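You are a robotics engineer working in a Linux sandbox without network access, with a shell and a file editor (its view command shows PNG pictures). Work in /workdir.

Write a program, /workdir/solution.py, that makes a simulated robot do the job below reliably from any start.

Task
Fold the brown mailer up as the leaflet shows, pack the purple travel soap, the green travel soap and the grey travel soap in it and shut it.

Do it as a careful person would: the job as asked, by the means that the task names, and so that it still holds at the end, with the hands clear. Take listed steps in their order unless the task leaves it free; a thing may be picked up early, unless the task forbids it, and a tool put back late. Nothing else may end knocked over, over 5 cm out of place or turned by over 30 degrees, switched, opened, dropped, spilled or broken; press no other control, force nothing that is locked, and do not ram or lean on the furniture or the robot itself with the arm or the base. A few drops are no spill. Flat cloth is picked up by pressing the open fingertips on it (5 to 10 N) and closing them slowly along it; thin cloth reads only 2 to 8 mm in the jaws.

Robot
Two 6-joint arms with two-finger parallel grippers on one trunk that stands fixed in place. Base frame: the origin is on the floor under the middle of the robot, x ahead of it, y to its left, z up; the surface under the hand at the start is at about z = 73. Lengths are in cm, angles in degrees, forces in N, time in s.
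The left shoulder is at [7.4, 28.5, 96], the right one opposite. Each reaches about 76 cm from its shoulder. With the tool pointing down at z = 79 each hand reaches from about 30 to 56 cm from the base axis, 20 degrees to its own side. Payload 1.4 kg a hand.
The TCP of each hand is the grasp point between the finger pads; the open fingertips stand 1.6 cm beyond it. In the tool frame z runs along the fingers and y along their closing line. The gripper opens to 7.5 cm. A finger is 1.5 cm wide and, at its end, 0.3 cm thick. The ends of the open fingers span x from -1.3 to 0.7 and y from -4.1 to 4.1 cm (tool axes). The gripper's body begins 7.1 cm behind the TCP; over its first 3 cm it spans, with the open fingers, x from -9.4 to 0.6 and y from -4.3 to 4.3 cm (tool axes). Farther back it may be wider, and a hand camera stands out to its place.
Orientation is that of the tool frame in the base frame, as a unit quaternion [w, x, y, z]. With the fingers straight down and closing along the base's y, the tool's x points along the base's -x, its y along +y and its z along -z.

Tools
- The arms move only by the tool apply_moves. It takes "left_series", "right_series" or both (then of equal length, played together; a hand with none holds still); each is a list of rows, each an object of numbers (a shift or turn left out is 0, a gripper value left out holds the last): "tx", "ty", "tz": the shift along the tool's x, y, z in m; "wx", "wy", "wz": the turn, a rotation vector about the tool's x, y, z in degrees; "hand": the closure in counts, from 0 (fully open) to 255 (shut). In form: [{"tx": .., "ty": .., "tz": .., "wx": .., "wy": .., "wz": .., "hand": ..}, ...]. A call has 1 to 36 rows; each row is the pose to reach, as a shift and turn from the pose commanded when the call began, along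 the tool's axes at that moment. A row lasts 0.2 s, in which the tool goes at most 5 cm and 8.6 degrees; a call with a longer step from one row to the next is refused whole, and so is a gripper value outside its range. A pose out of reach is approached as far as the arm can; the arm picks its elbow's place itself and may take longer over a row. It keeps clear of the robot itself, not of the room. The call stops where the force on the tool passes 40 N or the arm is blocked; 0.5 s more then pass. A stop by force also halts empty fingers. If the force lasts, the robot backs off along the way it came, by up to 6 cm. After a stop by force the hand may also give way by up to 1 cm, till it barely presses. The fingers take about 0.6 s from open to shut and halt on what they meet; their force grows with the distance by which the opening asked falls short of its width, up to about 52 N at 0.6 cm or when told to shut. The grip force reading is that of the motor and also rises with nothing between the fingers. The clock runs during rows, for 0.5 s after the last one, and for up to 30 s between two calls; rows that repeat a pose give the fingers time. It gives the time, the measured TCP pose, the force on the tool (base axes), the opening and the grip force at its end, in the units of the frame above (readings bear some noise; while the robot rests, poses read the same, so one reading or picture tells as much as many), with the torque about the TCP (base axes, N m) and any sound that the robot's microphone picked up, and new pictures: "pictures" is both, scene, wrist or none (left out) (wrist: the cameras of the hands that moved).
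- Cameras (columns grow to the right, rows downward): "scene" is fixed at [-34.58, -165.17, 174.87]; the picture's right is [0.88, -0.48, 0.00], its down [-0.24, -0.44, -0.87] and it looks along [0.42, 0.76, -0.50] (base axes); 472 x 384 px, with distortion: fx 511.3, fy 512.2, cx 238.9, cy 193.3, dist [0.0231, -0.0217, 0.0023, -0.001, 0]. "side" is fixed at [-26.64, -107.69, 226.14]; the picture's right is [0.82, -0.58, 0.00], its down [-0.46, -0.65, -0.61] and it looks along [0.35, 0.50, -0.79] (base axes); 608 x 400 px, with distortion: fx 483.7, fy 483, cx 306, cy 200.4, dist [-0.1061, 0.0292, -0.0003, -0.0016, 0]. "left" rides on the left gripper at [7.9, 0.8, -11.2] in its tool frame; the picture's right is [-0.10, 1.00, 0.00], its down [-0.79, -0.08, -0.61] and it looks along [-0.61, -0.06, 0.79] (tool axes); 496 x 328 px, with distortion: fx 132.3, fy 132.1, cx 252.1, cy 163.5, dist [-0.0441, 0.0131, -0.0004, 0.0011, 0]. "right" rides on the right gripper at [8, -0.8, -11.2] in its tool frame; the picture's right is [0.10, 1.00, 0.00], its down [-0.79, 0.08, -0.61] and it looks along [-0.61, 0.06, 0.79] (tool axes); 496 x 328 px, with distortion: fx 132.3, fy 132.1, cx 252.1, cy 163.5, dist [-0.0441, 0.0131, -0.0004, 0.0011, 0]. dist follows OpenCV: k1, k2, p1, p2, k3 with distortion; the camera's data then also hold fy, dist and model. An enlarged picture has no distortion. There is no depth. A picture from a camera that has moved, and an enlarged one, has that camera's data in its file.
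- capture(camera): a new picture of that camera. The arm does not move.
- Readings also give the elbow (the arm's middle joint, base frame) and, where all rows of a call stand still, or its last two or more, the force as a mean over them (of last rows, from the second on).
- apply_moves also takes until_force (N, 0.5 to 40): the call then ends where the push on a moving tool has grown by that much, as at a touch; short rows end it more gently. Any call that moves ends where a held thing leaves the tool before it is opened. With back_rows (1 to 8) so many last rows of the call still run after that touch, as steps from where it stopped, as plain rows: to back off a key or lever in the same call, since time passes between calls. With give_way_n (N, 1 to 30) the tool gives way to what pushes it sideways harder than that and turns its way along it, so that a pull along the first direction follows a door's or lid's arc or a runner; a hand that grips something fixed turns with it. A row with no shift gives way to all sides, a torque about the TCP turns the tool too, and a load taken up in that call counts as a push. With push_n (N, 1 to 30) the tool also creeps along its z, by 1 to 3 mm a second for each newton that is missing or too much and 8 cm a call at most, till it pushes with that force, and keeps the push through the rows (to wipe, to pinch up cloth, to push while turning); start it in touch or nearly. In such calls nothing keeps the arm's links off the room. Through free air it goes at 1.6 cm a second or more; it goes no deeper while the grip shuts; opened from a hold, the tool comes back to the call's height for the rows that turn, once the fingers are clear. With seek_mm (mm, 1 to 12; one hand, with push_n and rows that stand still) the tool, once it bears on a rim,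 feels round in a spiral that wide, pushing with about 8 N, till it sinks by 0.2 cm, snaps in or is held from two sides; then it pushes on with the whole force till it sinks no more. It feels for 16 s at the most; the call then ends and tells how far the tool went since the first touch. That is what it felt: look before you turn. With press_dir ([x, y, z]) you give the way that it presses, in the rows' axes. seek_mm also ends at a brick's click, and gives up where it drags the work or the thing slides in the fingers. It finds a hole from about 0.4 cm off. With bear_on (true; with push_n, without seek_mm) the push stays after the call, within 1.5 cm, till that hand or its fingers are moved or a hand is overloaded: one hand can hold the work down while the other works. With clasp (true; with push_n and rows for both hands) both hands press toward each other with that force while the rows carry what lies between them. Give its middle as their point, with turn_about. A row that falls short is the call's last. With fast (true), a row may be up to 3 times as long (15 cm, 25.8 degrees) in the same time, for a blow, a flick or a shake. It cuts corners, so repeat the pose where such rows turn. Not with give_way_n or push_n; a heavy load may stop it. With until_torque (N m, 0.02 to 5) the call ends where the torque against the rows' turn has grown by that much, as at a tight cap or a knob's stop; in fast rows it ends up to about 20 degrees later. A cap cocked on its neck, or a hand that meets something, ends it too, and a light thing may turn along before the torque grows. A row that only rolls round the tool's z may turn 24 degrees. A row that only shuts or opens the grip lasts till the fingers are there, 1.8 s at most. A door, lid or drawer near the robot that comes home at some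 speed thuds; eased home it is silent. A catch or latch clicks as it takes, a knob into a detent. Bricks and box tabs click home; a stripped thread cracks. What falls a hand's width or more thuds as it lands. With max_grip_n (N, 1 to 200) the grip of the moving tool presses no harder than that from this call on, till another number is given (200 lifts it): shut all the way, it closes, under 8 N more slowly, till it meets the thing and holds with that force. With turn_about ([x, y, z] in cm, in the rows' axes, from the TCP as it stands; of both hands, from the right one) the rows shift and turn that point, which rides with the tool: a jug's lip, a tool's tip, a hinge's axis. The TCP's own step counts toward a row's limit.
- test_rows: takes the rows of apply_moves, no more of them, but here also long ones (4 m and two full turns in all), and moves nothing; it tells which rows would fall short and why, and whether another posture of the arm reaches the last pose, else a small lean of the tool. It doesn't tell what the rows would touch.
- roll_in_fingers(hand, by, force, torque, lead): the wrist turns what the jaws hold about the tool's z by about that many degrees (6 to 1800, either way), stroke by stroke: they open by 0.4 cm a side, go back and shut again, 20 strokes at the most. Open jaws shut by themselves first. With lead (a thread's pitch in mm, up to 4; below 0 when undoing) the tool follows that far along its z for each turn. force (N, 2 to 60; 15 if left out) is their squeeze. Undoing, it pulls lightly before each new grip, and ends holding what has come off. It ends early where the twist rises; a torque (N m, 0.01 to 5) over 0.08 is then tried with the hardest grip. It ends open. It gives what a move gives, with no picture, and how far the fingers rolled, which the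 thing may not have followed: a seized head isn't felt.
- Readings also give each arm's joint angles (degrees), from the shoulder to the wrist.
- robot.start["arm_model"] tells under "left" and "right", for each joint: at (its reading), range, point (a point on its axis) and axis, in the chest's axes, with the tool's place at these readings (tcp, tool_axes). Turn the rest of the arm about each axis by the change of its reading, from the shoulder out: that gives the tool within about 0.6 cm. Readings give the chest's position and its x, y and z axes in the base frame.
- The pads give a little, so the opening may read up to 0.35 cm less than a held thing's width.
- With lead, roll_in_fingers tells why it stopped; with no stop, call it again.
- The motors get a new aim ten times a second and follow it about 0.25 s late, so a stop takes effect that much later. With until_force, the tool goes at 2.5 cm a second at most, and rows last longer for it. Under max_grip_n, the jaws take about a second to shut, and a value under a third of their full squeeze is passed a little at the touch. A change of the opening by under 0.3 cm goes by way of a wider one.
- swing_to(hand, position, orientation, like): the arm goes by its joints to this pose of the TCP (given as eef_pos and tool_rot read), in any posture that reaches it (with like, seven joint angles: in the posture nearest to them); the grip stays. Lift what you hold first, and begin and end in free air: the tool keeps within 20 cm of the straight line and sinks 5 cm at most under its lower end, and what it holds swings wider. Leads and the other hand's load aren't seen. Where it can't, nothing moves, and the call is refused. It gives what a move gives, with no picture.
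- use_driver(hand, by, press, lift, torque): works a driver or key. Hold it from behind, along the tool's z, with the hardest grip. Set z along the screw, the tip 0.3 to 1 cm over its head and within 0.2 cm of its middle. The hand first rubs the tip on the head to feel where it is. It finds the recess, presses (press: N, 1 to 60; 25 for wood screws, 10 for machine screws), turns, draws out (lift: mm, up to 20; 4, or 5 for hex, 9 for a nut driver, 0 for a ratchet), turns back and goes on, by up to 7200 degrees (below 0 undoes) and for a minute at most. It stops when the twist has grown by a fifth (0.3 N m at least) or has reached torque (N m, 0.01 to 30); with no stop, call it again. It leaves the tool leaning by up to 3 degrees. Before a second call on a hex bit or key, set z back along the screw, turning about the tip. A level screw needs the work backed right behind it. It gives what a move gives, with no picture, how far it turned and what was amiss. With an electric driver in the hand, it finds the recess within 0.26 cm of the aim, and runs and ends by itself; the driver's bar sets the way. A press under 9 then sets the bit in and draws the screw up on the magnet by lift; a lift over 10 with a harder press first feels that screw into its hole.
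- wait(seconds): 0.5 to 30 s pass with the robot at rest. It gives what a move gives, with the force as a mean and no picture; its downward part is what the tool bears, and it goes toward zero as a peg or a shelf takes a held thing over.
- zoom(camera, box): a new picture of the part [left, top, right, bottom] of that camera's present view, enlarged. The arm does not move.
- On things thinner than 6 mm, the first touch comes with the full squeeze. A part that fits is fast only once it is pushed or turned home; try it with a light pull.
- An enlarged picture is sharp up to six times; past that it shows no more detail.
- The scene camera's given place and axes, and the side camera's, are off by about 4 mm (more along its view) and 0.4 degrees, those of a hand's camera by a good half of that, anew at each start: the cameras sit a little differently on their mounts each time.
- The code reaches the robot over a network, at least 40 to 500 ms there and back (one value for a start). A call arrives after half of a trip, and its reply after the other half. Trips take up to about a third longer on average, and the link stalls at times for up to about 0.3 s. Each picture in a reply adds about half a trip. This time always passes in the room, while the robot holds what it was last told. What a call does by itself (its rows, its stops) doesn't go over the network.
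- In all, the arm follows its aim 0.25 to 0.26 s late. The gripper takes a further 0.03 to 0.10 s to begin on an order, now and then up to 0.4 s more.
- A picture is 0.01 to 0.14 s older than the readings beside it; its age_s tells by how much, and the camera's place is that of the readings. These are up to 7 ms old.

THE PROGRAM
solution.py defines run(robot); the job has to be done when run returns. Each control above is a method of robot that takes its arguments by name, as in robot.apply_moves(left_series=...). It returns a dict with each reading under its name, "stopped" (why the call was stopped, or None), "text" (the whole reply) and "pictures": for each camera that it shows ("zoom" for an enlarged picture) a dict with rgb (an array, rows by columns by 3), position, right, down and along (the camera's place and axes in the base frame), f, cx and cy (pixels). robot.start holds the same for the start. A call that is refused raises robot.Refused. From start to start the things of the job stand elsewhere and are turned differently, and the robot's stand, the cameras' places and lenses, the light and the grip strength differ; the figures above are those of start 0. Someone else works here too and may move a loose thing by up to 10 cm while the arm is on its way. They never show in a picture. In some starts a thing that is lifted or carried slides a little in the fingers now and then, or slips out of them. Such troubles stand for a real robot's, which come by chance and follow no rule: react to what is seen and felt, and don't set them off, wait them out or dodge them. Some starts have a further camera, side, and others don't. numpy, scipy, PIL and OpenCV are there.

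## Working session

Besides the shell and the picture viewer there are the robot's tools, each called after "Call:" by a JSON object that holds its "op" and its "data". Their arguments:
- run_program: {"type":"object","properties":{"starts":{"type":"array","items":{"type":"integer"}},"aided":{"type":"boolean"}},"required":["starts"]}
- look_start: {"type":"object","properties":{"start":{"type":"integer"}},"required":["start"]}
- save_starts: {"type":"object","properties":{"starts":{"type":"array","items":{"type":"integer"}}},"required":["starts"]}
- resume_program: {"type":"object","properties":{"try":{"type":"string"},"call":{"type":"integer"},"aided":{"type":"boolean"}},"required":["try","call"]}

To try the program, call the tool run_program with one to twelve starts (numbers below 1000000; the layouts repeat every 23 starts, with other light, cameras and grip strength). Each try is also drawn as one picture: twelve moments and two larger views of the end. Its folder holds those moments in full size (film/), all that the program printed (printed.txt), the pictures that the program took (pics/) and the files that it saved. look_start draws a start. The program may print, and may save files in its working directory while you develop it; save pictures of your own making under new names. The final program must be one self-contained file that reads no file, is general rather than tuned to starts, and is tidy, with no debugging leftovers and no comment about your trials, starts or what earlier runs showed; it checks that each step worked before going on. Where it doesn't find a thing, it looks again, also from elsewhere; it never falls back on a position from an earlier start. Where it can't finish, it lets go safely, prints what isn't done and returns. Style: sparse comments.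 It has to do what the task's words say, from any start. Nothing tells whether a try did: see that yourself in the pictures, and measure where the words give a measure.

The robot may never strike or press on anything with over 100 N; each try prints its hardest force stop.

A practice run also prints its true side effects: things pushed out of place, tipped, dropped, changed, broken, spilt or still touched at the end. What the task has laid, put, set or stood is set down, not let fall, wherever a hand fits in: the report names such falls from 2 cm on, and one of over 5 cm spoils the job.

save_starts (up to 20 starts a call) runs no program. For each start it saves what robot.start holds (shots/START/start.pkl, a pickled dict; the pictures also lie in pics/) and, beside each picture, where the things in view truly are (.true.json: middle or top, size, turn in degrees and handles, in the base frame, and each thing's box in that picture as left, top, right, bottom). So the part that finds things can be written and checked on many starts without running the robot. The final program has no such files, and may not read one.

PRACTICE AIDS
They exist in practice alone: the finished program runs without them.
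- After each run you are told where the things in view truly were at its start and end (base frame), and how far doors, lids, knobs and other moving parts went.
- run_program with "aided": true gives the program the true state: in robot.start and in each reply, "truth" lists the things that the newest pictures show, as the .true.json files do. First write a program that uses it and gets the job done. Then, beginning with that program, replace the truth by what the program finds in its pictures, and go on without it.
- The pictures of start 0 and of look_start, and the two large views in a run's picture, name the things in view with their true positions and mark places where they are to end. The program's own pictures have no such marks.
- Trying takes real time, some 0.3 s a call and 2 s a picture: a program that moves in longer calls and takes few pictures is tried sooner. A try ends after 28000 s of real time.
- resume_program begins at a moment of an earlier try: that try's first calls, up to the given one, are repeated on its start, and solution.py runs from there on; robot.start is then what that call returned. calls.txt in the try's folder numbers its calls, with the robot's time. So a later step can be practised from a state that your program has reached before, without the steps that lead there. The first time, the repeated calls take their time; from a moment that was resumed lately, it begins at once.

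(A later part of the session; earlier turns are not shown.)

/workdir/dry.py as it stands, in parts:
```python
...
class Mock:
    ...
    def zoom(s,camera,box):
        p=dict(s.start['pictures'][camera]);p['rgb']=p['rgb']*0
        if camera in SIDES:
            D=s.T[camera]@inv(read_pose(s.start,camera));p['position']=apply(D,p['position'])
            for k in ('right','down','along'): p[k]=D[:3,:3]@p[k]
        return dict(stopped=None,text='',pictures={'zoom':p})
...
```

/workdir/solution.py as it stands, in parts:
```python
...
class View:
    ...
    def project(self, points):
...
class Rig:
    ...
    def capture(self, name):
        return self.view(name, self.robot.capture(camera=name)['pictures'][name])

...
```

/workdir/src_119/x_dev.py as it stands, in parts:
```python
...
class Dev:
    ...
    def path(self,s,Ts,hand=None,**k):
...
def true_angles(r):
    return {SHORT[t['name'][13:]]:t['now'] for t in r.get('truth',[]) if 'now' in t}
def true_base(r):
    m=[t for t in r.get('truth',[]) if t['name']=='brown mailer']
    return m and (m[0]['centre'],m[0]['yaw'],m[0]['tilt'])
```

```bash
cd /workdir && sed -n '486,520p' runs/120_start174/calls.txt | cut -c1-220; cat montage.py; cat src/b_model.py src/c_shape.py
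```

```text
486 853.2 s apply_moves
487 856.3 s apply_moves
488 856.4 s zoom
489 856.5 s zoom
490 856.6 s zoom
491 862.7 s apply_moves
492 863.7 s apply_moves
493 864.9 s apply_moves
494 866.5 s apply_moves
495 867.8 s apply_moves
496 869.0 s apply_moves
497 870.0 s apply_moves
498 871.3 s apply_moves
499 872.9 s apply_moves
500 874.3 s apply_moves
501 875.5 s apply_moves
502 876.5 s apply_moves
503 878.5 s apply_moves
504 880.5 s apply_moves
505 881.8 s apply_moves
506 897.4 s wait
507 900.2 s apply_moves
508 904.9 s apply_moves
509 910.5 s wait
510 910.5 s zoom
511 910.6 s zoom
512 910.8 s zoom
513 912.8 s capture
514 912.9 s capture
515 913.0 s capture
516 913.1 s capture
import sys
from PIL import Image, ImageDraw
def montage(files,out,cols=3,scale=1.0,labels=None):
    ims=[Image.open(f).convert('RGB') if isinstance(f,str) else Image.fromarray(f) for f in files]
    W=max(i.width for i in ims);H=max(i.height for i in ims)
    rows=(len(ims)+cols-1)//cols
    o=Image.new('RGB',(cols*W,rows*H))
    for k,i in enumerate(ims):
        o.paste(i,((k%cols)*W,(k//cols)*H))
    if scale!=1: o=o.resize((int(o.width*scale),int(o.height*scale)),Image.LANCZOS)
    d=ImageDraw.Draw(o)
    for k,f in enumerate(files):
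        lab=labels[k] if labels else (f.split('/')[-1] if isinstance(f,str) else str(k))
        d.text((int((k%cols)*W*scale)+2,int((k//cols)*H*scale)+2),lab,fill=(255,255,0))
    o.save(out)
if __name__=='__main__':
    montage(sys.argv[3:],'/workdir/v.png',int(sys.argv[1]),float(sys.argv[2]))
from a_core import *

# The blank in its own frame: x to the right, y towards the lid, z up from the table.
CARD = 0.3
HALF_OUTLINES = {
    'base': (None, None, [(10.33, -5.4), (10.33, 5.4)]),
    'front': ('base', (0, -5.4), [(10.0, -12.68), (10.0, -5.4)]),
    'back': ('base', (0, 5.4), [(10.0, 5.4), (10.0, 12.68)]),
    'lid': ('back', (0, 12.68), [(9.22, 12.68), (9.22, 23.18)]),
    'tuck': ('lid', (0, 23.18), [(8.72, 23.18), (8.72, 27.7), (8.55, 28.55), (8.05, 29.3), (7.3, 29.8), (6.4, 29.98)]),
}
SIDE_OUTLINES = {
    'outer': ('base', 10.33, [(10.33, -5.55), (17.63, -5.55), (17.63, 5.55), (10.33, 5.55)]),
    'top': ('outer', 17.63, [(17.63, -5.2), (18.33, -5.2), (18.33, 5.2), (17.63, 5.2)]),
    'inner': ('top', 18.33, [(18.33, -5.18), (25.45, -4.9), (25.45, 4.9), (18.33, 5.18)]),
    'ear_f': ('front', 10.0, [(10.0, -12.52), (12.5, -12.35), (14.95, -10.95), (14.95, -6.1), (14.55, -5.72), (10.0, -5.72)]),
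    'ear_b': ('back', 10.0, [(10.0, 5.72), (14.55, 5.72), (14.95, 6.1), (14.95, 10.95), (12.5, 12.35), (10.0, 12.52)]),
    'wing': ('lid', 9.22, [(9.22, 13.0), (10.3, 13.2), (11.4, 13.7), (12.8, 14.7), (14.2, 16.0), (15.55, 17.5),
                           (15.55, 20.35), (9.22, 22.6)]),
}
SIGN = {'R': 1, 'L': -1}


def build_panels():
    panels = {}
    for name, (parent, pivot, half) in HALF_OUTLINES.items():
        outline = half + [(-x, y) for x, y in half[::-1]]
        panels[name] = (parent, pivot and np.array([*pivot, CARD / 2]), pivot and unit([0, pivot[1], 0]), np.array(outline))
    for s, k in SIGN.items():
        for name, (parent, x, outline) in SIDE_OUTLINES.items():
            parent = parent + s if parent in SIDE_OUTLINES else parent
            outline = np.array(outline)[::k] * [k, 1]
            panels[name + s] = (parent, np.array([k * x, 0, CARD / 2]), np.array([k, 0.0, 0]), outline)
    return panels


PANELS = build_panels()
HINGES = [n for n in PANELS if n != 'base']
FLAT = {n: 0.0 for n in HINGES}


def panel_frames(angles):
    """For each panel, the transform from its place in the flat blank to its place when folded."""
    frames = {'base': np.eye(4)}
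    for name in HINGES:
        parent, pivot, out, _ = PANELS[name]
        frames[name] = frames[parent] @ turn(pivot, np.cross(out, UP), angles[name])
    return frames


def beyond(outline, xy):
    """How far the points lie outside a convex outline."""
    e = np.roll(outline, -1, 0) - outline
    n = np.column_stack([e[:, 1], -e[:, 0]]) / np.linalg.norm(e, axis=1)[:, None]
    return np.max(xy[..., :2] @ n.T - np.sum(outline * n, 1), axis=-1)


def inside(outline, xy, margin=0.0):
    return beyond(outline, xy) < margin


def distance(outlines, xy):
    return np.min([beyond(o, xy) for o in outlines] + [np.full(xy.shape[:-1], 99.0)], 0)


def hull(points):
    return cv2.convexHull(np.array(points, np.float32)[:, :2].copy())[:, 0].astype(float)


def disc(middle, radius):
    return hull([middle[:2] + radius * np.array([np.cos(a), np.sin(a)]) for a in np.arange(16) * np.pi / 8])


def footprints(frames):
    return [hull([apply(F, [x, y, z]) for x, y in p[3] for z in (0, CARD)]) for F, p in zip(frames, PANELS.values())]
from b_model import *

SHELF = np.array([-10, -40, 80.5]), np.array([15.5, 40, 86.5])


@lru_cache(maxsize=None)
def hand_spheres(width):
    """Spheres (x, y, z, radius) that fill the gripper, in the tool frame."""
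    out = []
    for z in (1.4, 0.8, 0.1, -0.7, -1.6, -2.6, -3.8, -5.2, -6.6):
        r = np.interp(-z, [-1.6, 1.3, 5.3], [0.16, 0.38, 1.15])
        heel = np.interp(-z, [-1.6, 2.7, 4.2], [-0.45, -4.6, -9.2])
        for x in np.linspace(0.75 - r, heel + r, 2 + int((0.7 - heel - 2 * r) / (0.4 + r))):
            out += [(x, k * (width / 2 + r), z, r) for k in (1, -1)]
    out += [(x, y, -8.6, 1.4) for x in np.linspace(-8, -0.5, 5) for y in np.linspace(-2.9, 2.9, 4)]
    out += [(-4.4, 0, z, 3.0) for z in (-11, -13.5, -16, -18.5)] + [(-8, 0, -11.5, 1.6)]
    out += [(x, 0, -12, 0.9) for x in (-0.5, 1.2, 2.9, 4.6, 6.2)] + [(8.3, 0, -11.7, 2.2)]
    return np.array(out)


def arm_spheres(arm, T, width):
    """Spheres that fill the hand and its arm, in the base frame, and the margin to the joint limits."""
    _, margin, (shoulder, elbow, p4, w) = arm.solve(T)
    hand = hand_spheres(round(float(width), 1))
    lat = np.cross(UP, unit((w - arm.base) * [1, 1, 0]))
    motor = np.cross(lat, unit(w - p4))
    links = [(*(w - d * motor), 3.2) for d in (4, 7)] + [(*p4, 3.8), (*(p4 + w) / 2, 3.5)]
    links += [(*(p4 + s * (elbow - p4)), 3.6) for s in np.linspace(0.15, 1, 6)]
    links += [(*(elbow + s * (shoulder - elbow)), 4.0) for s in (0.2, 0.4, 0.6)]
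    return np.vstack([np.column_stack([apply(T, hand[:, :3]), hand[:, 3]]), links]), margin


def block_distance(spheres, low, high):
    d = np.maximum(low - spheres[:, :3], spheres[:, :3] - high)
    return np.linalg.norm(np.maximum(d, 0), axis=1) + np.minimum(d.max(1), 0) - spheres[:, 3]


def mutual_distance(a, b):
    return np.min(cdist(a[:, :3], b[:, :3]) - a[:, 3:] - b[:, 3])


def panel_distance(spheres, frame, outline):
    p = apply(inv(frame), spheres[:, :3])
    e = np.roll(outline, -1, 0) - outline
    d = p[:, None, :2] - outline
    t = np.clip(np.sum(d * e, 2) / np.sum(e * e, 1), 0, 1)
    side = np.linalg.norm(d - t[..., None] * e, axis=2).min(1) * ~inside(outline, p[:, :2])
    return np.hypot(side, p[:, 2] - CARD / 2) - CARD / 2 - spheres[:, 3]


def prism_distance(spheres, outline, height):
    aside, above = beyond(outline, spheres), spheres[:, 2] - TABLE - height
    return np.min(np.hypot(aside.clip(0), above.clip(0)) - spheres[:, 3])
```

```bash
cd /workdir && A=runs/120_start173/pics; B=runs/120_start174/pics; python3 montage.py 3 1.0 $A/538_zoom.png $A/539_zoom.png $A/540_zoom.png $A/567_zoom.png $A/568_zoom.png $A/569_zoom.png $A/598_zoom.png $A/599_zoom.png $A/600_zoom.png && cp v.png v173.png; python3 montage.py 3 0.85 $B/538_zoom.png $B/539_zoom.png $B/540_zoom.png $B/561_zoom.png $B/562_zoom.png $B/563_zoom.png $B/564_scene.png $B/565_right.png $B/567_side.png && cp v.png v174.png
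```

```text
(no output)
```

View /workdir/v173.png

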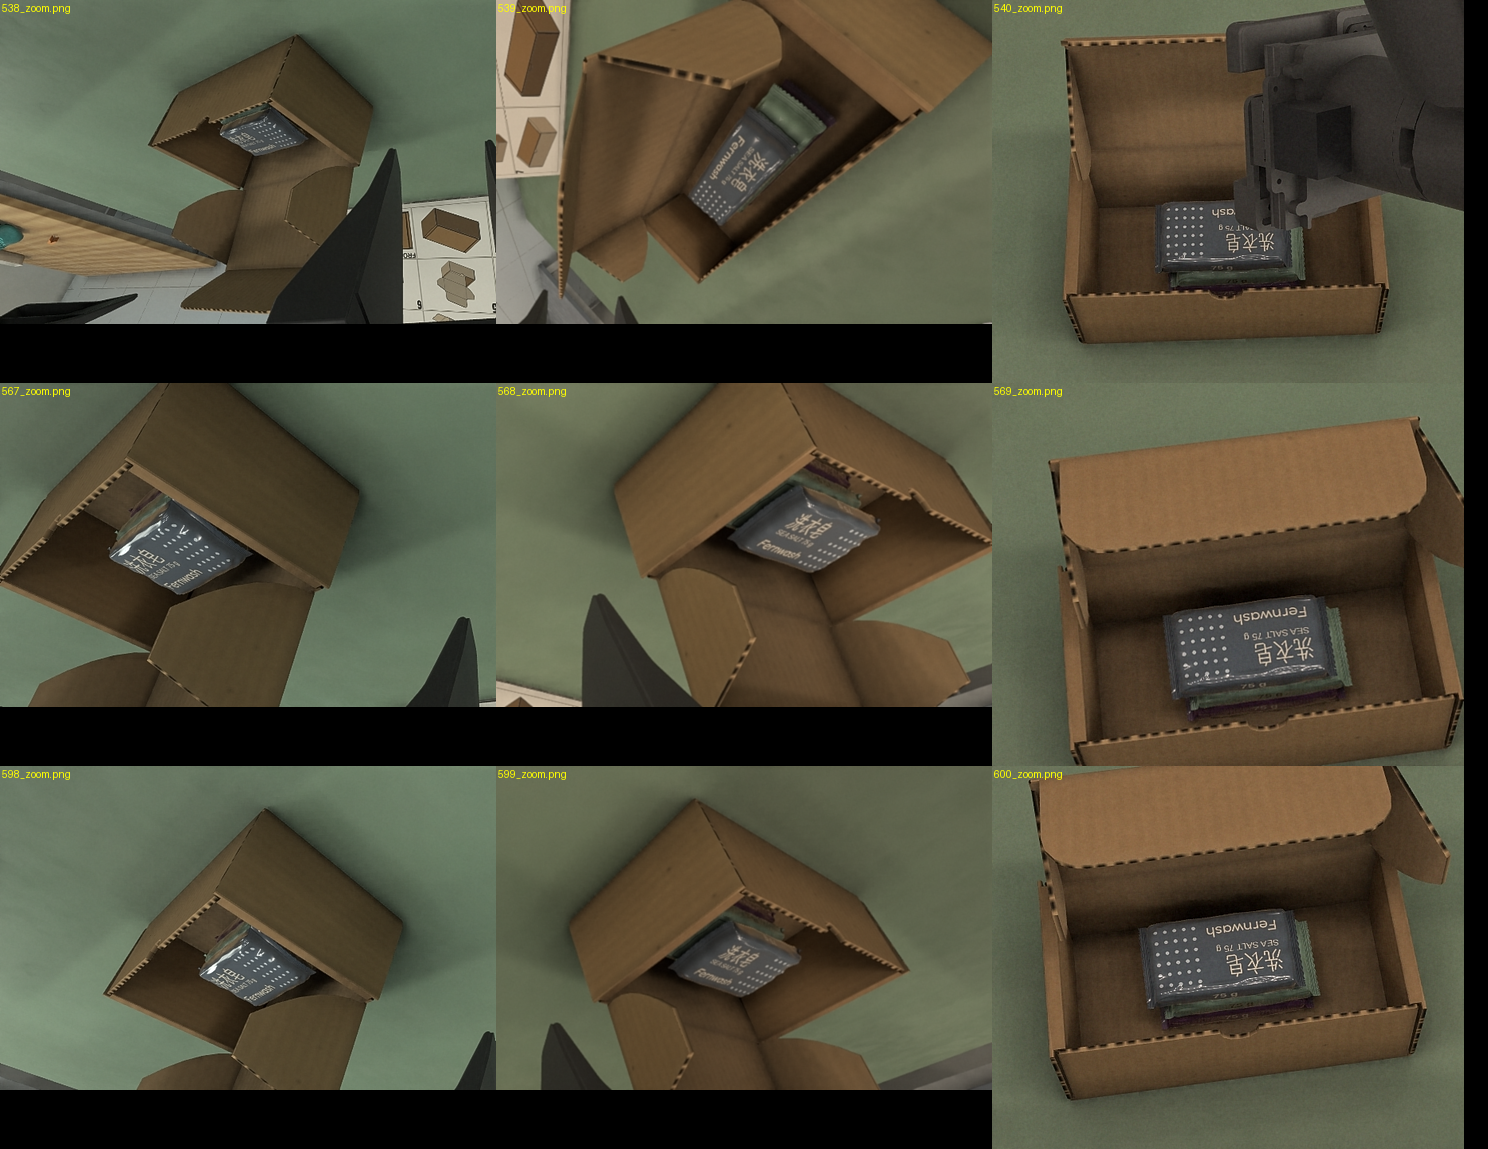

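View /workdir/v174.png

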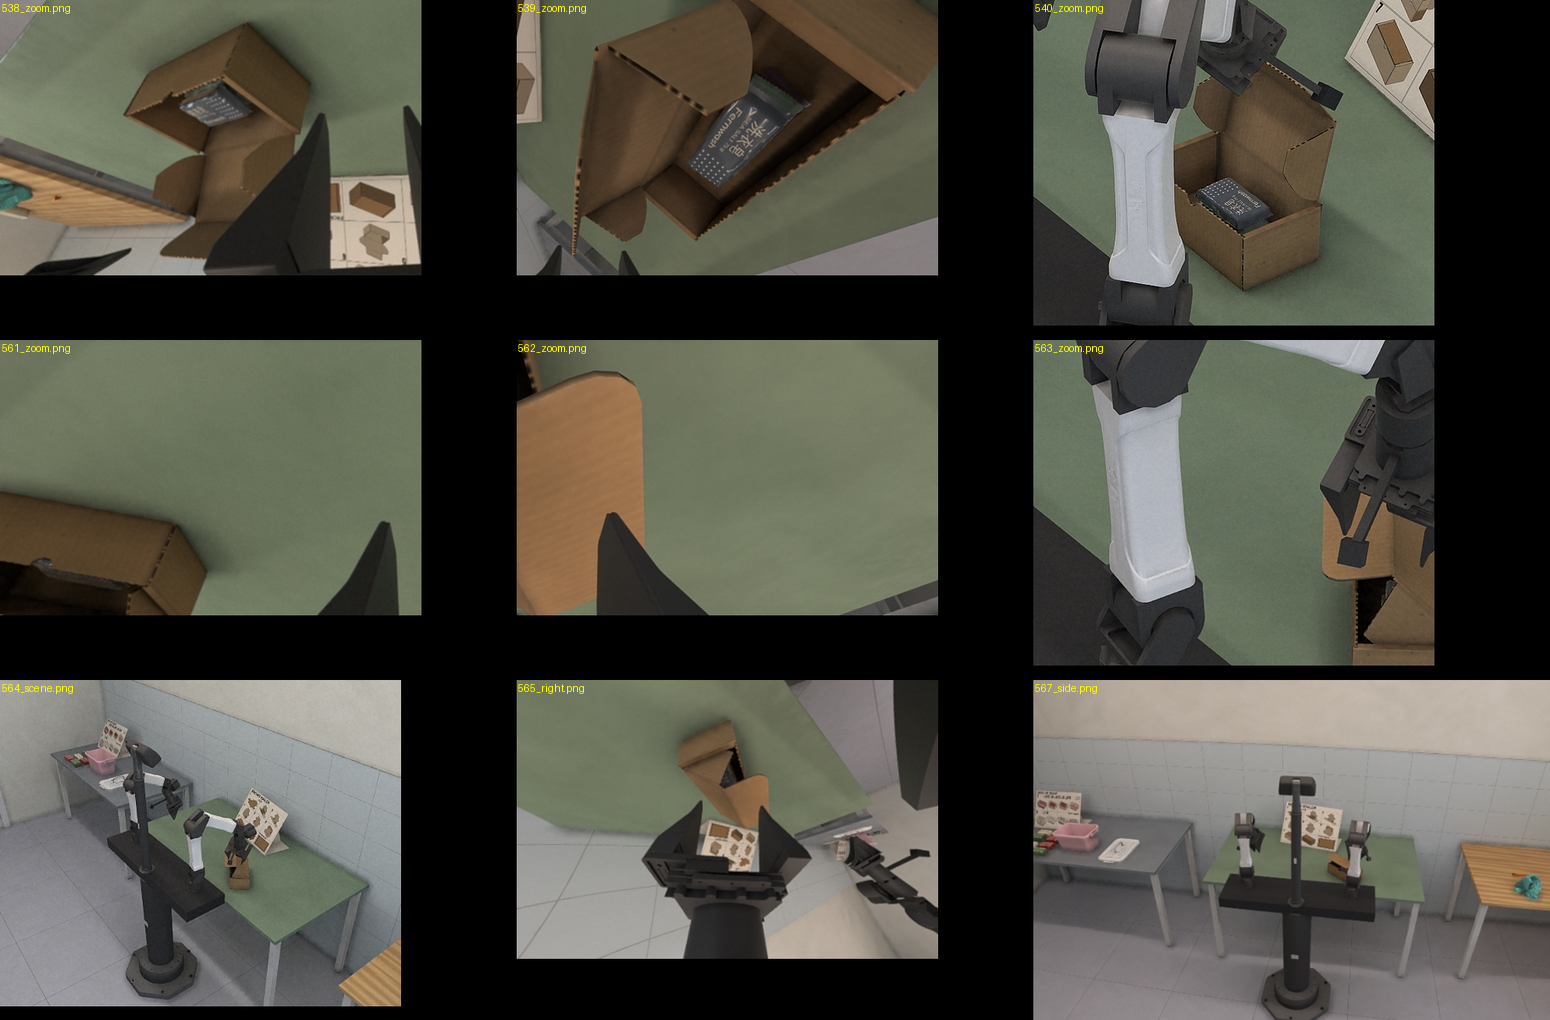

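```bash
cd /workdir && cat > probe.py <<'E'
import sys; sys.path.insert(0,'/workdir/src')
from x_lab import *
def run(robot):
    s=robot.start
    print(s['right_eef_pos'],s['right_tool_rot'],s['right_gripper_width'],s['right_ft_force'],s['right_grip_force'],s['left_eef_pos'])
    A={};b=None
    for c in ('scene','left','right','side'):
        try: r=robot.capture(camera=c)
        except Exception as e: continue
        A.update(true_angles(r));b=true_base(r) or b
        p=r['pictures'][c];h,w=p['rgb'].shape[:2]
        P=np.array([40,0,79.])+np.array([[x,y,z] for x in(-10,10) for y in(-12,12) for z in (-6,8)])
        uv=project(p,P);a=np.clip(uv.min(0),0,[w,h]);e=np.clip(uv.max(0),0,[w,h])
        if c=='right': a,e=np.array([130,40]),np.array([370,200])
        robot.zoom(camera=c,box=[int(v) for v in (*a,*e)])
    print(b,{k:round(v,1) for k,v in A.items()})
E
cp probe.py solution.py; ls runs/*/shut.pkl
```

```text
runs/063_start14/shut.pkl
runs/064_start14/shut.pkl
runs/092_start9/shut.pkl
runs/093_start21/shut.pkl
runs/094_start21/shut.pkl
runs/099_start3/shut.pkl
runs/100_start46/shut.pkl
runs/101_start29/shut.pkl
runs/101_start35/shut.pkl
runs/102_start47/shut.pkl
runs/102_start48/shut.pkl
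runs/102_start50/shut.pkl
runs/102_start51/shut.pkl
runs/102_start59/shut.pkl
runs/102_start62/shut.pkl
runs/103_start50/shut.pkl
runs/103_start51/shut.pkl
runs/103_start53/shut.pkl
runs/103_start54/shut.pkl
runs/103_start56/shut.pkl
runs/103_start59/shut.pkl
runs/103_start60/shut.pkl
runs/103_start61/shut.pkl
runs/104_start48/shut.pkl
runs/104_start55/shut.pkl
runs/104_start57/shut.pkl
runs/104_start59/shut.pkl
runs/104_start63/shut.pkl
runs/104_start64/shut.pkl
runs/104_start65/shut.pkl
runs/104_start66/shut.pkl
runs/104_start67/shut.pkl
runs/104_start68/shut.pkl
runs/112_start122/shut.pkl
runs/112_start123/shut.pkl
runs/112_start124/shut.pkl
runs/112_start125/shut.pkl
runs/112_start127/shut.pkl
runs/112_start128/shut.pkl
runs/112_start129/shut.pkl
runs/112_start130/shut.pkl
runs/112_start131/shut.pkl
runs/112_start132/shut.pkl
runs/112_start133/shut.pkl
runs/112_start143/shut.pkl
```

Call:
{"op": "resume_program", "data": {"try": "120_start174", "call": 502, "aided": true}}

```text
start 174: the program crashed; ended at 877 s after 1 calls; force stops 0; side effects: parcel lid is still touched; parcel flap is still touched; picture: runs/121_start174/film.png
truly, at the start (base frame, cm): brown mailer middle [43.6, -9.1, 73.1], turned -125.0 degrees; travel soap middle [34.0, 43.9, 73.9], turned 54.0 degrees; brown mailer inside top [44.0, -9.3, 73.3], turned -125.0 degrees; travel soap middle [55.8, 27.7, 73.9], turned 133.0 degrees; travel soap middle [32.0, -37.5, 73.9], turned -107.0 degrees; brown mailer right front ear middle [29.2, -14.1, 73.2], turned to 0.0 degrees (shut 90.0, open 0.0); brown mailer left front ear middle [43.5, 6.1, 73.2], turned to 0.0 degrees (shut 90.0, open 0.0); brown mailer right outer wall middle [35.6, -20.6, 73.1], turned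 to 0.0 degrees (shut 90.0, open 0.0); brown mailer right wall top middle [33.3, -23.8, 73.1], turned to 0.0 degrees (shut 90.0, open 0.0); brown mailer front wall middle [36.3, -3.9, 73.1], turned to -0.0 degrees (shut 90.0, open 0.0); brown mailer right inner wall middle [31.0, -27.0, 73.1], turned to 0.0 degrees (shut 90.0, open 0.0); brown mailer right back ear middle [43.8, -24.4, 73.1], turned to 0.0 degrees (shut 90.0, open 0.0); brown mailer left inner wall middle [56.2, 8.8, 73.2], turned to 0.0 degrees (shut 90.0, open 0.0); brown mailer left outer wall middle [51.7, 2.3, 73.2], turned to 0.0 degrees (shut 90.0, open 0.0); brown mailer back wall middle [51.0, -14.3, 73.1], turned to 0.0 degrees (shut 90.0, open 0.0); brown mailer right lid wing middle [51.4, -29.1, 73.1], turned to 0.0 degrees (shut 90.0, open 0.0)
truly, at the end (base frame, cm): brown mailer middle [41.9, 1.2, 73.1], turned -93.0 degrees; travel soap middle [41.7, 1.0, 74.2], turned -94.0 degrees; brown mailer inside top [42.3, 1.2, 73.3], turned -93.0 degrees; travel soap middle [41.8, 0.8, 76.0], turned 88.0 degrees; travel soap middle [42.0, 0.6, 77.8], turned 87.0 degrees; brown mailer tuck flap middle [36.7, 1.5, 81.6], turned to 97.6 degrees (shut 90.0, open 0.0); brown mailer lid middle [42.4, 1.2, 82.6], turned to 64.4 degrees (shut 90.0, open 0.0); brown mailer front wall middle [36.6, 1.5, 76.8], turned to 91.1 degrees (shut 90.0, open 0.0); brown mailer right lid wing middle [40.8, -8.0, 80.1], turned to 89.5 degrees (shut 90.0, open 0.0); brown mailer left lid wing middle [41.8, 10.2, 80.1], turned to 95.6 degrees (shut 90.0, open 0.0); brown mailer right wall top middle [41.3, -8.8, 80.4], turned to 92.0 degrees (shut 90.0, open 0.0); brown mailer right front ear middle [38.4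, -8.6, 76.6], turned to 89.5 degrees (shut 90.0, open 0.0); brown mailer right inner wall middle [41.4, -8.4, 76.8], turned to 87.5 degrees (shut 90.0, open 0.0); brown mailer back wall middle [47.2, 0.9, 76.8], turned to 91.1 degrees (shut 90.0, open 0.0); brown mailer right outer wall middle [41.3, -9.1, 76.8], turned to 89.6 degrees (shut 90.0, open 0.0); brown mailer left front ear middle [39.5, 11.4, 76.6], turned to 89.5 degrees (shut 90.0, open 0.0)
truly, parts that move: brown mailer right front ear turns from 90 (shut) to 0 (open) degrees: 0 at the start, -14.4 to 156.2 on the way, 89.5 at the end; brown mailer left front ear turns from 90 (shut) to 0 (open) degrees: 0 at the start, -14.4 to 160.6 on the way, 89.5 at the end; brown mailer right outer wall turns from 90 (shut) to 0 (open) degrees: 0 at the start, 0 to 90.3 on the way, 89.6 at the end; brown mailer right wall top turns from 90 (shut) to 0 (open) degrees: 0 at the start, 0 to 99.4 on the way, 92 at the end; brown mailer front wall turns from 90 (shut) to 0 (open) degrees: -0 at the start, -0 to 142.1 on the way, 91.1 at the end; brown mailer right inner wall turns from 90 (shut) to 0 (open) degrees: 0 at the start, 0 to 110.7 on the way, 87.5 at the end; brown mailer right back ear turns from 90 (shut) to 0 (open) degrees: 0 at the start, -8.6 to 147.2 on the way, 89.5 at the end; brown mailer left inner wall turns from 90 (shut) to 0 (open) degrees: 0 at the start, 0 to 119.3 on the way, 89.6 at the end
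[36.2, 1.69, 84.96] [-0.473, 0.679, -0.561, 0.016] 4.52 [-1.0, 0.0, 3.3] 2.5 [33.51, 31.0, 92.7]
Traceback (most recent call last):
  File "solution.py", line 13, in run
    uv=project(p,P);a=np.clip(uv.min(0),0,[w,h]);e=np.clip(uv.max(0),0,[w,h])
       ^^^^^^^
NameError: name 'project' is not defined. Did you mean: 'property'?
```

```bash
cd /workdir && sed -i 's/^from x_lab import \*/from x_lab import *\nfrom x_dev import project/' probe.py && cp probe.py solution.py
```

```text
(no output)
```

Call:
{"op": "resume_program", "data": {"try": "120_start174", "call": 502, "aided": true}}

```text
start 174: the program ran to its end; ended at 877 s after 8 calls; force stops 0; side effects: parcel lid is still touched; parcel flap is still touched; picture: runs/122_start174/film.png
truly, at the start (base frame, cm): brown mailer middle [43.6, -9.1, 73.1], turned -125.0 degrees; travel soap middle [34.0, 43.9, 73.9], turned 54.0 degrees; brown mailer inside top [44.0, -9.3, 73.3], turned -125.0 degrees; travel soap middle [55.8, 27.7, 73.9], turned 133.0 degrees; travel soap middle [32.0, -37.5, 73.9], turned -107.0 degrees; brown mailer right front ear middle [29.2, -14.1, 73.2], turned to 0.0 degrees (shut 90.0, open 0.0); brown mailer left front ear middle [43.5, 6.1, 73.2], turned to 0.0 degrees (shut 90.0, open 0.0); brown mailer right outer wall middle [35.6, -20.6, 73.1], turned to 0.0 degrees (shut 90.0, open 0.0); brown mailer right wall top middle [33.3, -23.8, 73.1], turned to 0.0 degrees (shut 90.0, open 0.0); brown mailer front wall middle [36.3, -3.9, 73.1], turned to -0.0 degrees (shut 90.0, open 0.0); brown mailer right inner wall middle [31.0, -27.0, 73.1], turned to 0.0 degrees (shut 90.0, open 0.0); brown mailer right back ear middle [43.8, -24.4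, 73.1], turned to 0.0 degrees (shut 90.0, open 0.0); brown mailer left inner wall middle [56.2, 8.8, 73.2], turned to 0.0 degrees (shut 90.0, open 0.0); brown mailer left outer wall middle [51.7, 2.3, 73.2], turned to 0.0 degrees (shut 90.0, open 0.0); brown mailer back wall middle [51.0, -14.3, 73.1], turned to 0.0 degrees (shut 90.0, open 0.0); brown mailer right lid wing middle [51.4, -29.1, 73.1], turned to 0.0 degrees (shut 90.0, open 0.0)
truly, at the end (base frame, cm): brown mailer middle [41.9, 1.2, 73.1], turned -93.0 degrees; travel soap middle [41.7, 1.0, 74.2], turned -94.0 degrees; travel soap middle [41.8, 0.8, 76.0], turned 88.0 degrees; travel soap middle [42.0, 0.6, 77.8], turned 87.0 degrees; brown mailer tuck flap middle [36.7, 1.5, 81.6], turned to 97.6 degrees (shut 90.0, open 0.0); brown mailer lid middle [42.4, 1.2, 82.6], turned to 64.5 degrees (shut 90.0, open 0.0); brown mailer front wall middle [36.6, 1.5, 76.8], turned to 91.1 degrees (shut 90.0, open 0.0); brown mailer right lid wing middle [40.8, -8.0, 80.1], turned to 89.5 degrees (shut 90.0, open 0.0); brown mailer left lid wing middle [41.8, 10.2, 80.1], turned to 95.6 degrees (shut 90.0, open 0.0); brown mailer right wall top middle [41.3, -8.8, 80.4], turned to 92.0 degrees (shut 90.0, open 0.0); brown mailer right front ear middle [38.4, -8.6, 76.6], turned to 89.5 degrees (shut 90.0, open 0.0); brown mailer left wall top middle [42.5, 11.2, 80.5], turned to 89.9 degrees (shut 90.0, open 0.0); brown mailer right inner wall middle [41.4, -8.4, 76.8], turned to 87.5 degrees (shut 90.0, open 0.0); brown mailer back wall middle [47.2, 0.9, 76.8], turned to 91.1 degrees (shut 90.0, open 0.0); brown mailer right outer wall middle [41.3, -9.1, 76.8], turned to 89.6 degrees (shut 90.0, open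 0.0); brown mailer left front ear middle [39.5, 11.4, 76.6], turned to 89.5 degrees (shut 90.0, open 0.0)
truly, parts that move: brown mailer right front ear turns from 90 (shut) to 0 (open) degrees: 0 at the start, 0 to 89.5 on the way, 89.5 at the end; brown mailer left front ear turns from 90 (shut) to 0 (open) degrees: 0 at the start, 0 to 89.5 on the way, 89.5 at the end; brown mailer right outer wall turns from 90 (shut) to 0 (open) degrees: 0 at the start, 0 to 89.6 on the way, 89.6 at the end; brown mailer right wall top turns from 90 (shut) to 0 (open) degrees: 0 at the start, 0 to 92 on the way, 92 at the end; brown mailer front wall turns from 90 (shut) to 0 (open) degrees: -0 at the start, -0 to 91.1 on the way, 91.1 at the end; brown mailer right inner wall turns from 90 (shut) to 0 (open) degrees: 0 at the start, 0 to 87.5 on the way, 87.5 at the end; brown mailer right back ear turns from 90 (shut) to 0 (open) degrees: 0 at the start, 0 to 0 on the way, 0 at the end; brown mailer left inner wall turns from 90 (shut) to 0 (open) degrees: 0 at the start, 0 to 0 on the way, 0 at the end
[36.2, 1.69, 84.96] [-0.473, 0.679, -0.561, 0.016] 4.52 [-1.0, 0.0, 3.3] 2.5 [33.51, 31.0, 92.7]
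([41.9, 1.2, 73.1], -93.0, 0) {'tuck': 97.6, 'lid': 64.4, 'front': 91.1, 'wingR': 89.5, 'wingL': 95.6, 'topR': 92.0, 'ear_fR': 89.5, 'topL': 89.9, 'innerR': 87.5, 'outerR': 89.6, 'outerL': 89.6, 'back': 91.1}
```

Call:
{"op": "resume_program", "data": {"try": "120_start174", "call": 503, "aided": true}}

```text
start 174: the program ran to its end; ended at 879 s after 8 calls; force stops 0; side effects: parcel lid is still touched; picture: runs/123_start174/film.png
truly, at the start (base frame, cm): brown mailer middle [43.6, -9.1, 73.1], turned -125.0 degrees; travel soap middle [34.0, 43.9, 73.9], turned 54.0 degrees; brown mailer inside top [44.0, -9.3, 73.3], turned -125.0 degrees; travel soap middle [55.8, 27.7, 73.9], turned 133.0 degrees; travel soap middle [32.0, -37.5, 73.9], turned -107.0 degrees; brown mailer right front ear middle [29.2, -14.1, 73.2], turned to 0.0 degrees (shut 90.0, open 0.0); brown mailer left front ear middle [43.5, 6.1, 73.2], turned to 0.0 degrees (shut 90.0, open 0.0); brown mailer right outer wall middle [35.6, -20.6, 73.1], turned to 0.0 degrees (shut 90.0, open 0.0); brown mailer right wall top middle [33.3, -23.8, 73.1], turned to 0.0 degrees (shut 90.0, open 0.0); brown mailer front wall middle [36.3, -3.9, 73.1], turned to -0.0 degrees (shut 90.0, open 0.0); brown mailer right inner wall middle [31.0, -27.0, 73.1], turned to 0.0 degrees (shut 90.0, open 0.0); brown mailer right back ear middle [43.8, -24.4, 73.1], turned to 0.0 degrees (shut 90.0, open 0.0); brown mailer left inner wall middle [56.2, 8.8, 73.2], turned to 0.0 degrees (shut 90.0, open 0.0); brown mailer left outer wall middle [51.7, 2.3, 73.2], turned to 0.0 degrees (shut 90.0, open 0.0); brown mailer back wall middle [51.0, -14.3, 73.1], turned to 0.0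 degrees (shut 90.0, open 0.0); brown mailer right lid wing middle [51.4, -29.1, 73.1], turned to 0.0 degrees (shut 90.0, open 0.0)
truly, at the end (base frame, cm): brown mailer middle [41.9, 1.2, 73.1], turned -93.0 degrees; travel soap middle [41.7, 1.0, 74.2], turned -94.0 degrees; travel soap middle [41.8, 0.8, 76.0], turned 88.0 degrees; travel soap middle [42.1, 0.6, 77.8], turned 87.0 degrees; brown mailer tuck flap middle [35.0, 1.6, 81.1], turned to 65.0 degrees (shut 90.0, open 0.0); brown mailer front wall middle [36.6, 1.5, 76.8], turned to 91.0 degrees (shut 90.0, open 0.0); brown mailer lid middle [42.2, 1.2, 82.0], turned to 71.7 degrees (shut 90.0, open 0.0); brown mailer right lid wing middle [40.9, -8.0, 79.4], turned to 89.5 degrees (shut 90.0, open 0.0); brown mailer right wall top middle [41.4, -8.8, 80.4], turned to 92.0 degrees (shut 90.0, open 0.0); brown mailer right front ear middle [38.5, -8.7, 76.6], turned to 89.5 degrees (shut 90.0, open 0.0); brown mailer right inner wall middle [41.4, -8.5, 76.8], turned to 87.5 degrees (shut 90.0, open 0.0); brown mailer left lid wing middle [41.9, 10.1, 79.4], turned to 95.6 degrees (shut 90.0, open 0.0); brown mailer right outer wall middle [41.4, -9.2, 76.8], turned to 89.6 degrees (shut 90.0, open 0.0); brown mailer back wall middle [47.3, 0.9, 76.8], turned to 91.1 degrees (shut 90.0, open 0.0); brown mailer left wall top middle [42.5, 11.2, 80.5], turned to 89.9 degrees (shut 90.0, open 0.0); brown mailer left front ear middle [39.6, 11.3, 76.6], turned to 89.5 degrees (shut 90.0, open 0.0)
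truly, parts that move: brown mailer right front ear turns from 90 (shut) to 0 (open) degrees: 0 at the start, 0 to 89.5 on the way, 89.5 at the end; brown mailer left front ear turns from 90 (shut) to 0 (open) degrees: 0 at the start, 0 to 89.5 on the way, 89.5 at the end; brown mailer right outer wall turns from 90 (shut) to 0 (open) degrees: 0 at the start, 0 to 89.6 on the way, 89.6 at the end; brown mailer right wall top turns from 90 (shut) to 0 (open) degrees: 0 at the start, 0 to 92 on the way, 92 at the end; brown mailer front wall turns from 90 (shut) to 0 (open) degrees: -0 at the start, -0 to 91.1 on the way, 91 at the end; brown mailer right inner wall turns from 90 (shut) to 0 (open) degrees: 0 at the start, 0 to 87.5 on the way, 87.5 at the end; brown mailer right back ear turns from 90 (shut) to 0 (open) degrees: 0 at the start, 0 to 0 on the way, 0 at the end; brown mailer left inner wall turns from 90 (shut) to 0 (open) degrees: 0 at the start, 0 to 0 on the way, 0 at the end
[34.77, 1.27, 84.26] [-0.357, 0.675, -0.638, -0.102] 7.51 [1.5, 0.3, 1.4] 0.1 [33.52, 31.01, 92.7]
([41.9, 1.2, 73.1], -93.0, 0) {'tuck': 65.0, 'front': 91.0, 'lid': 71.7, 'wingR': 89.5, 'topR': 92.0, 'ear_fR': 89.5, 'innerR': 87.5, 'wingL': 95.6, 'outerR': 89.6, 'topL': 89.9, 'outerL': 89.6, 'back': 91.1}
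```

Call:
{"op": "resume_program", "data": {"try": "120_start174", "call": 505, "aided": true}}

```text
start 174: the program ran to its end; ended at 883 s after 8 calls; force stops 0; side effects: parcel lid is still touched; picture: runs/124_start174/film.png
truly, at the start (base frame, cm): brown mailer middle [43.6, -9.1, 73.1], turned -125.0 degrees; travel soap middle [34.0, 43.9, 73.9], turned 54.0 degrees; brown mailer inside top [44.0, -9.3, 73.3], turned -125.0 degrees; travel soap middle [55.8, 27.7, 73.9], turned 133.0 degrees; travel soap middle [32.0, -37.5, 73.9], turned -107.0 degrees; brown mailer right front ear middle [29.2, -14.1, 73.2], turned to 0.0 degrees (shut 90.0, open 0.0); brown mailer left front ear middle [43.5, 6.1, 73.2], turned to 0.0 degrees (shut 90.0, open 0.0); brown mailer right outer wall middle [35.6, -20.6, 73.1], turned to 0.0 degrees (shut 90.0, open 0.0); brown mailer right wall top middle [33.3, -23.8, 73.1], turned to 0.0 degrees (shut 90.0, open 0.0); brown mailer front wall middle [36.3, -3.9, 73.1], turned to -0.0 degrees (shut 90.0, open 0.0); brown mailer right inner wall middle [31.0, -27.0, 73.1], turned to 0.0 degrees (shut 90.0, open 0.0); brown mailer right back ear middle [43.8, -24.4, 73.1], turned to 0.0 degrees (shut 90.0, open 0.0); brown mailer left inner wall middle [56.2, 8.8, 73.2], turned to 0.0 degrees (shut 90.0, open 0.0); brown mailer left outer wall middle [51.7, 2.3, 73.2], turned to 0.0 degrees (shut 90.0, open 0.0); brown mailer back wall middle [51.0, -14.3, 73.1], turned to 0.0 degrees (shut 90.0, open 0.0); brown mailer right lid wing middle [51.4, -29.1, 73.1], turned to 0.0 degrees (shut 90.0, open 0.0)
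truly, at the end (base frame, cm): brown mailer middle [42.0, 1.2, 73.1], turned -93.0 degrees; travel soap middle [41.9, 0.8, 76.0], turned 88.0 degrees; brown mailer tuck flap middle [34.8, 1.6, 78.4], turned to 55.0 degrees (shut 90.0, open 0.0); brown mailer front wall middle [36.7, 1.5, 76.8], turned to 91.1 degrees (shut 90.0, open 0.0); brown mailer lid middle [42.0, 1.2, 80.7], turned to 86.0 degrees (shut 90.0, open 0.0); brown mailer right front ear middle [38.5, -8.6, 76.6], turned to 89.5 degrees (shut 90.0, open 0.0); brown mailer right lid wing middle [41.4, -8.0, 78.0], turned to 89.5 degrees (shut 90.0, open 0.0); brown mailer right wall top middle [41.4, -8.8, 80.4], turned to 92.0 degrees (shut 90.0, open 0.0); brown mailer right inner wall middle [41.5, -8.4, 76.8], turned to 87.5 degrees (shut 90.0, open 0.0); brown mailer right outer wall middle [41.4, -9.1, 76.8], turned to 89.6 degrees (shut 90.0, open 0.0); brown mailer left lid wing middle [42.4, 10.1, 78.0], turned to 95.6 degrees (shut 90.0, open 0.0); brown mailer left front ear middle [39.6, 11.4, 76.6], turned to 89.5 degrees (shut 90.0, open 0.0); brown mailer back wall middle [47.3, 0.9, 76.8], turned to 91.1 degrees (shut 90.0, open 0.0); brown mailer left wall top middle [42.5, 11.2, 80.5], turned to 89.8 degrees (shut 90.0, open 0.0); brown mailer left inner wall middle [42.5, 10.8, 76.9], turned to 89.6 degrees (shut 90.0, open 0.0); brown mailer left outer wall middle [42.6, 11.5, 76.8], turned to 89.6 degrees (shut 90.0, open 0.0)
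truly, parts that move: brown mailer right front ear turns from 90 (shut) to 0 (open) degrees: 0 at the start, 0 to 89.5 on the way, 89.5 at the end; brown mailer left front ear turns from 90 (shut) to 0 (open) degrees: 0 at the start, 0 to 89.5 on the way, 89.5 at the end; brown mailer right outer wall turns from 90 (shut) to 0 (open) degrees: 0 at the start, 0 to 89.6 on the way, 89.6 at the end; brown mailer right wall top turns from 90 (shut) to 0 (open) degrees: 0 at the start, 0 to 92 on the way, 92 at the end; brown mailer front wall turns from 90 (shut) to 0 (open) degrees: -0 at the start, -0 to 91.1 on the way, 91.1 at the end; brown mailer right inner wall turns from 90 (shut) to 0 (open) degrees: 0 at the start, 0 to 87.5 on the way, 87.5 at the end; brown mailer right back ear turns from 90 (shut) to 0 (open) degrees: 0 at the start, 0 to 0 on the way, 0 at the end; brown mailer left inner wall turns from 90 (shut) to 0 (open) degrees: 0 at the start, 0 to 89.6 on the way, 89.6 at the end
[34.12, 1.47, 81.4] [-0.416, 0.674, -0.609, -0.041] 7.51 [0.7, 0.3, 7.3] 0.2 [33.52, 31.01, 92.71]
([42.0, 1.2, 73.1], -93.0, 0) {'tuck': 55.1, 'front': 91.1, 'lid': 86.0, 'ear_fR': 89.5, 'wingR': 89.5, 'topR': 92.0, 'innerR': 87.5, 'outerR': 89.6, 'wingL': 95.6, 'topL': 89.8, 'outerL': 89.6, 'back': 91.1, 'innerL': 89.6}
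```

```bash
cd /workdir && python3 montage.py 4 0.8 runs/122_start174/pics/*zoom.png runs/123_start174/pics/*zoom.png runs/124_start174/pics/*zoom.png
```

```text
(no output)
```

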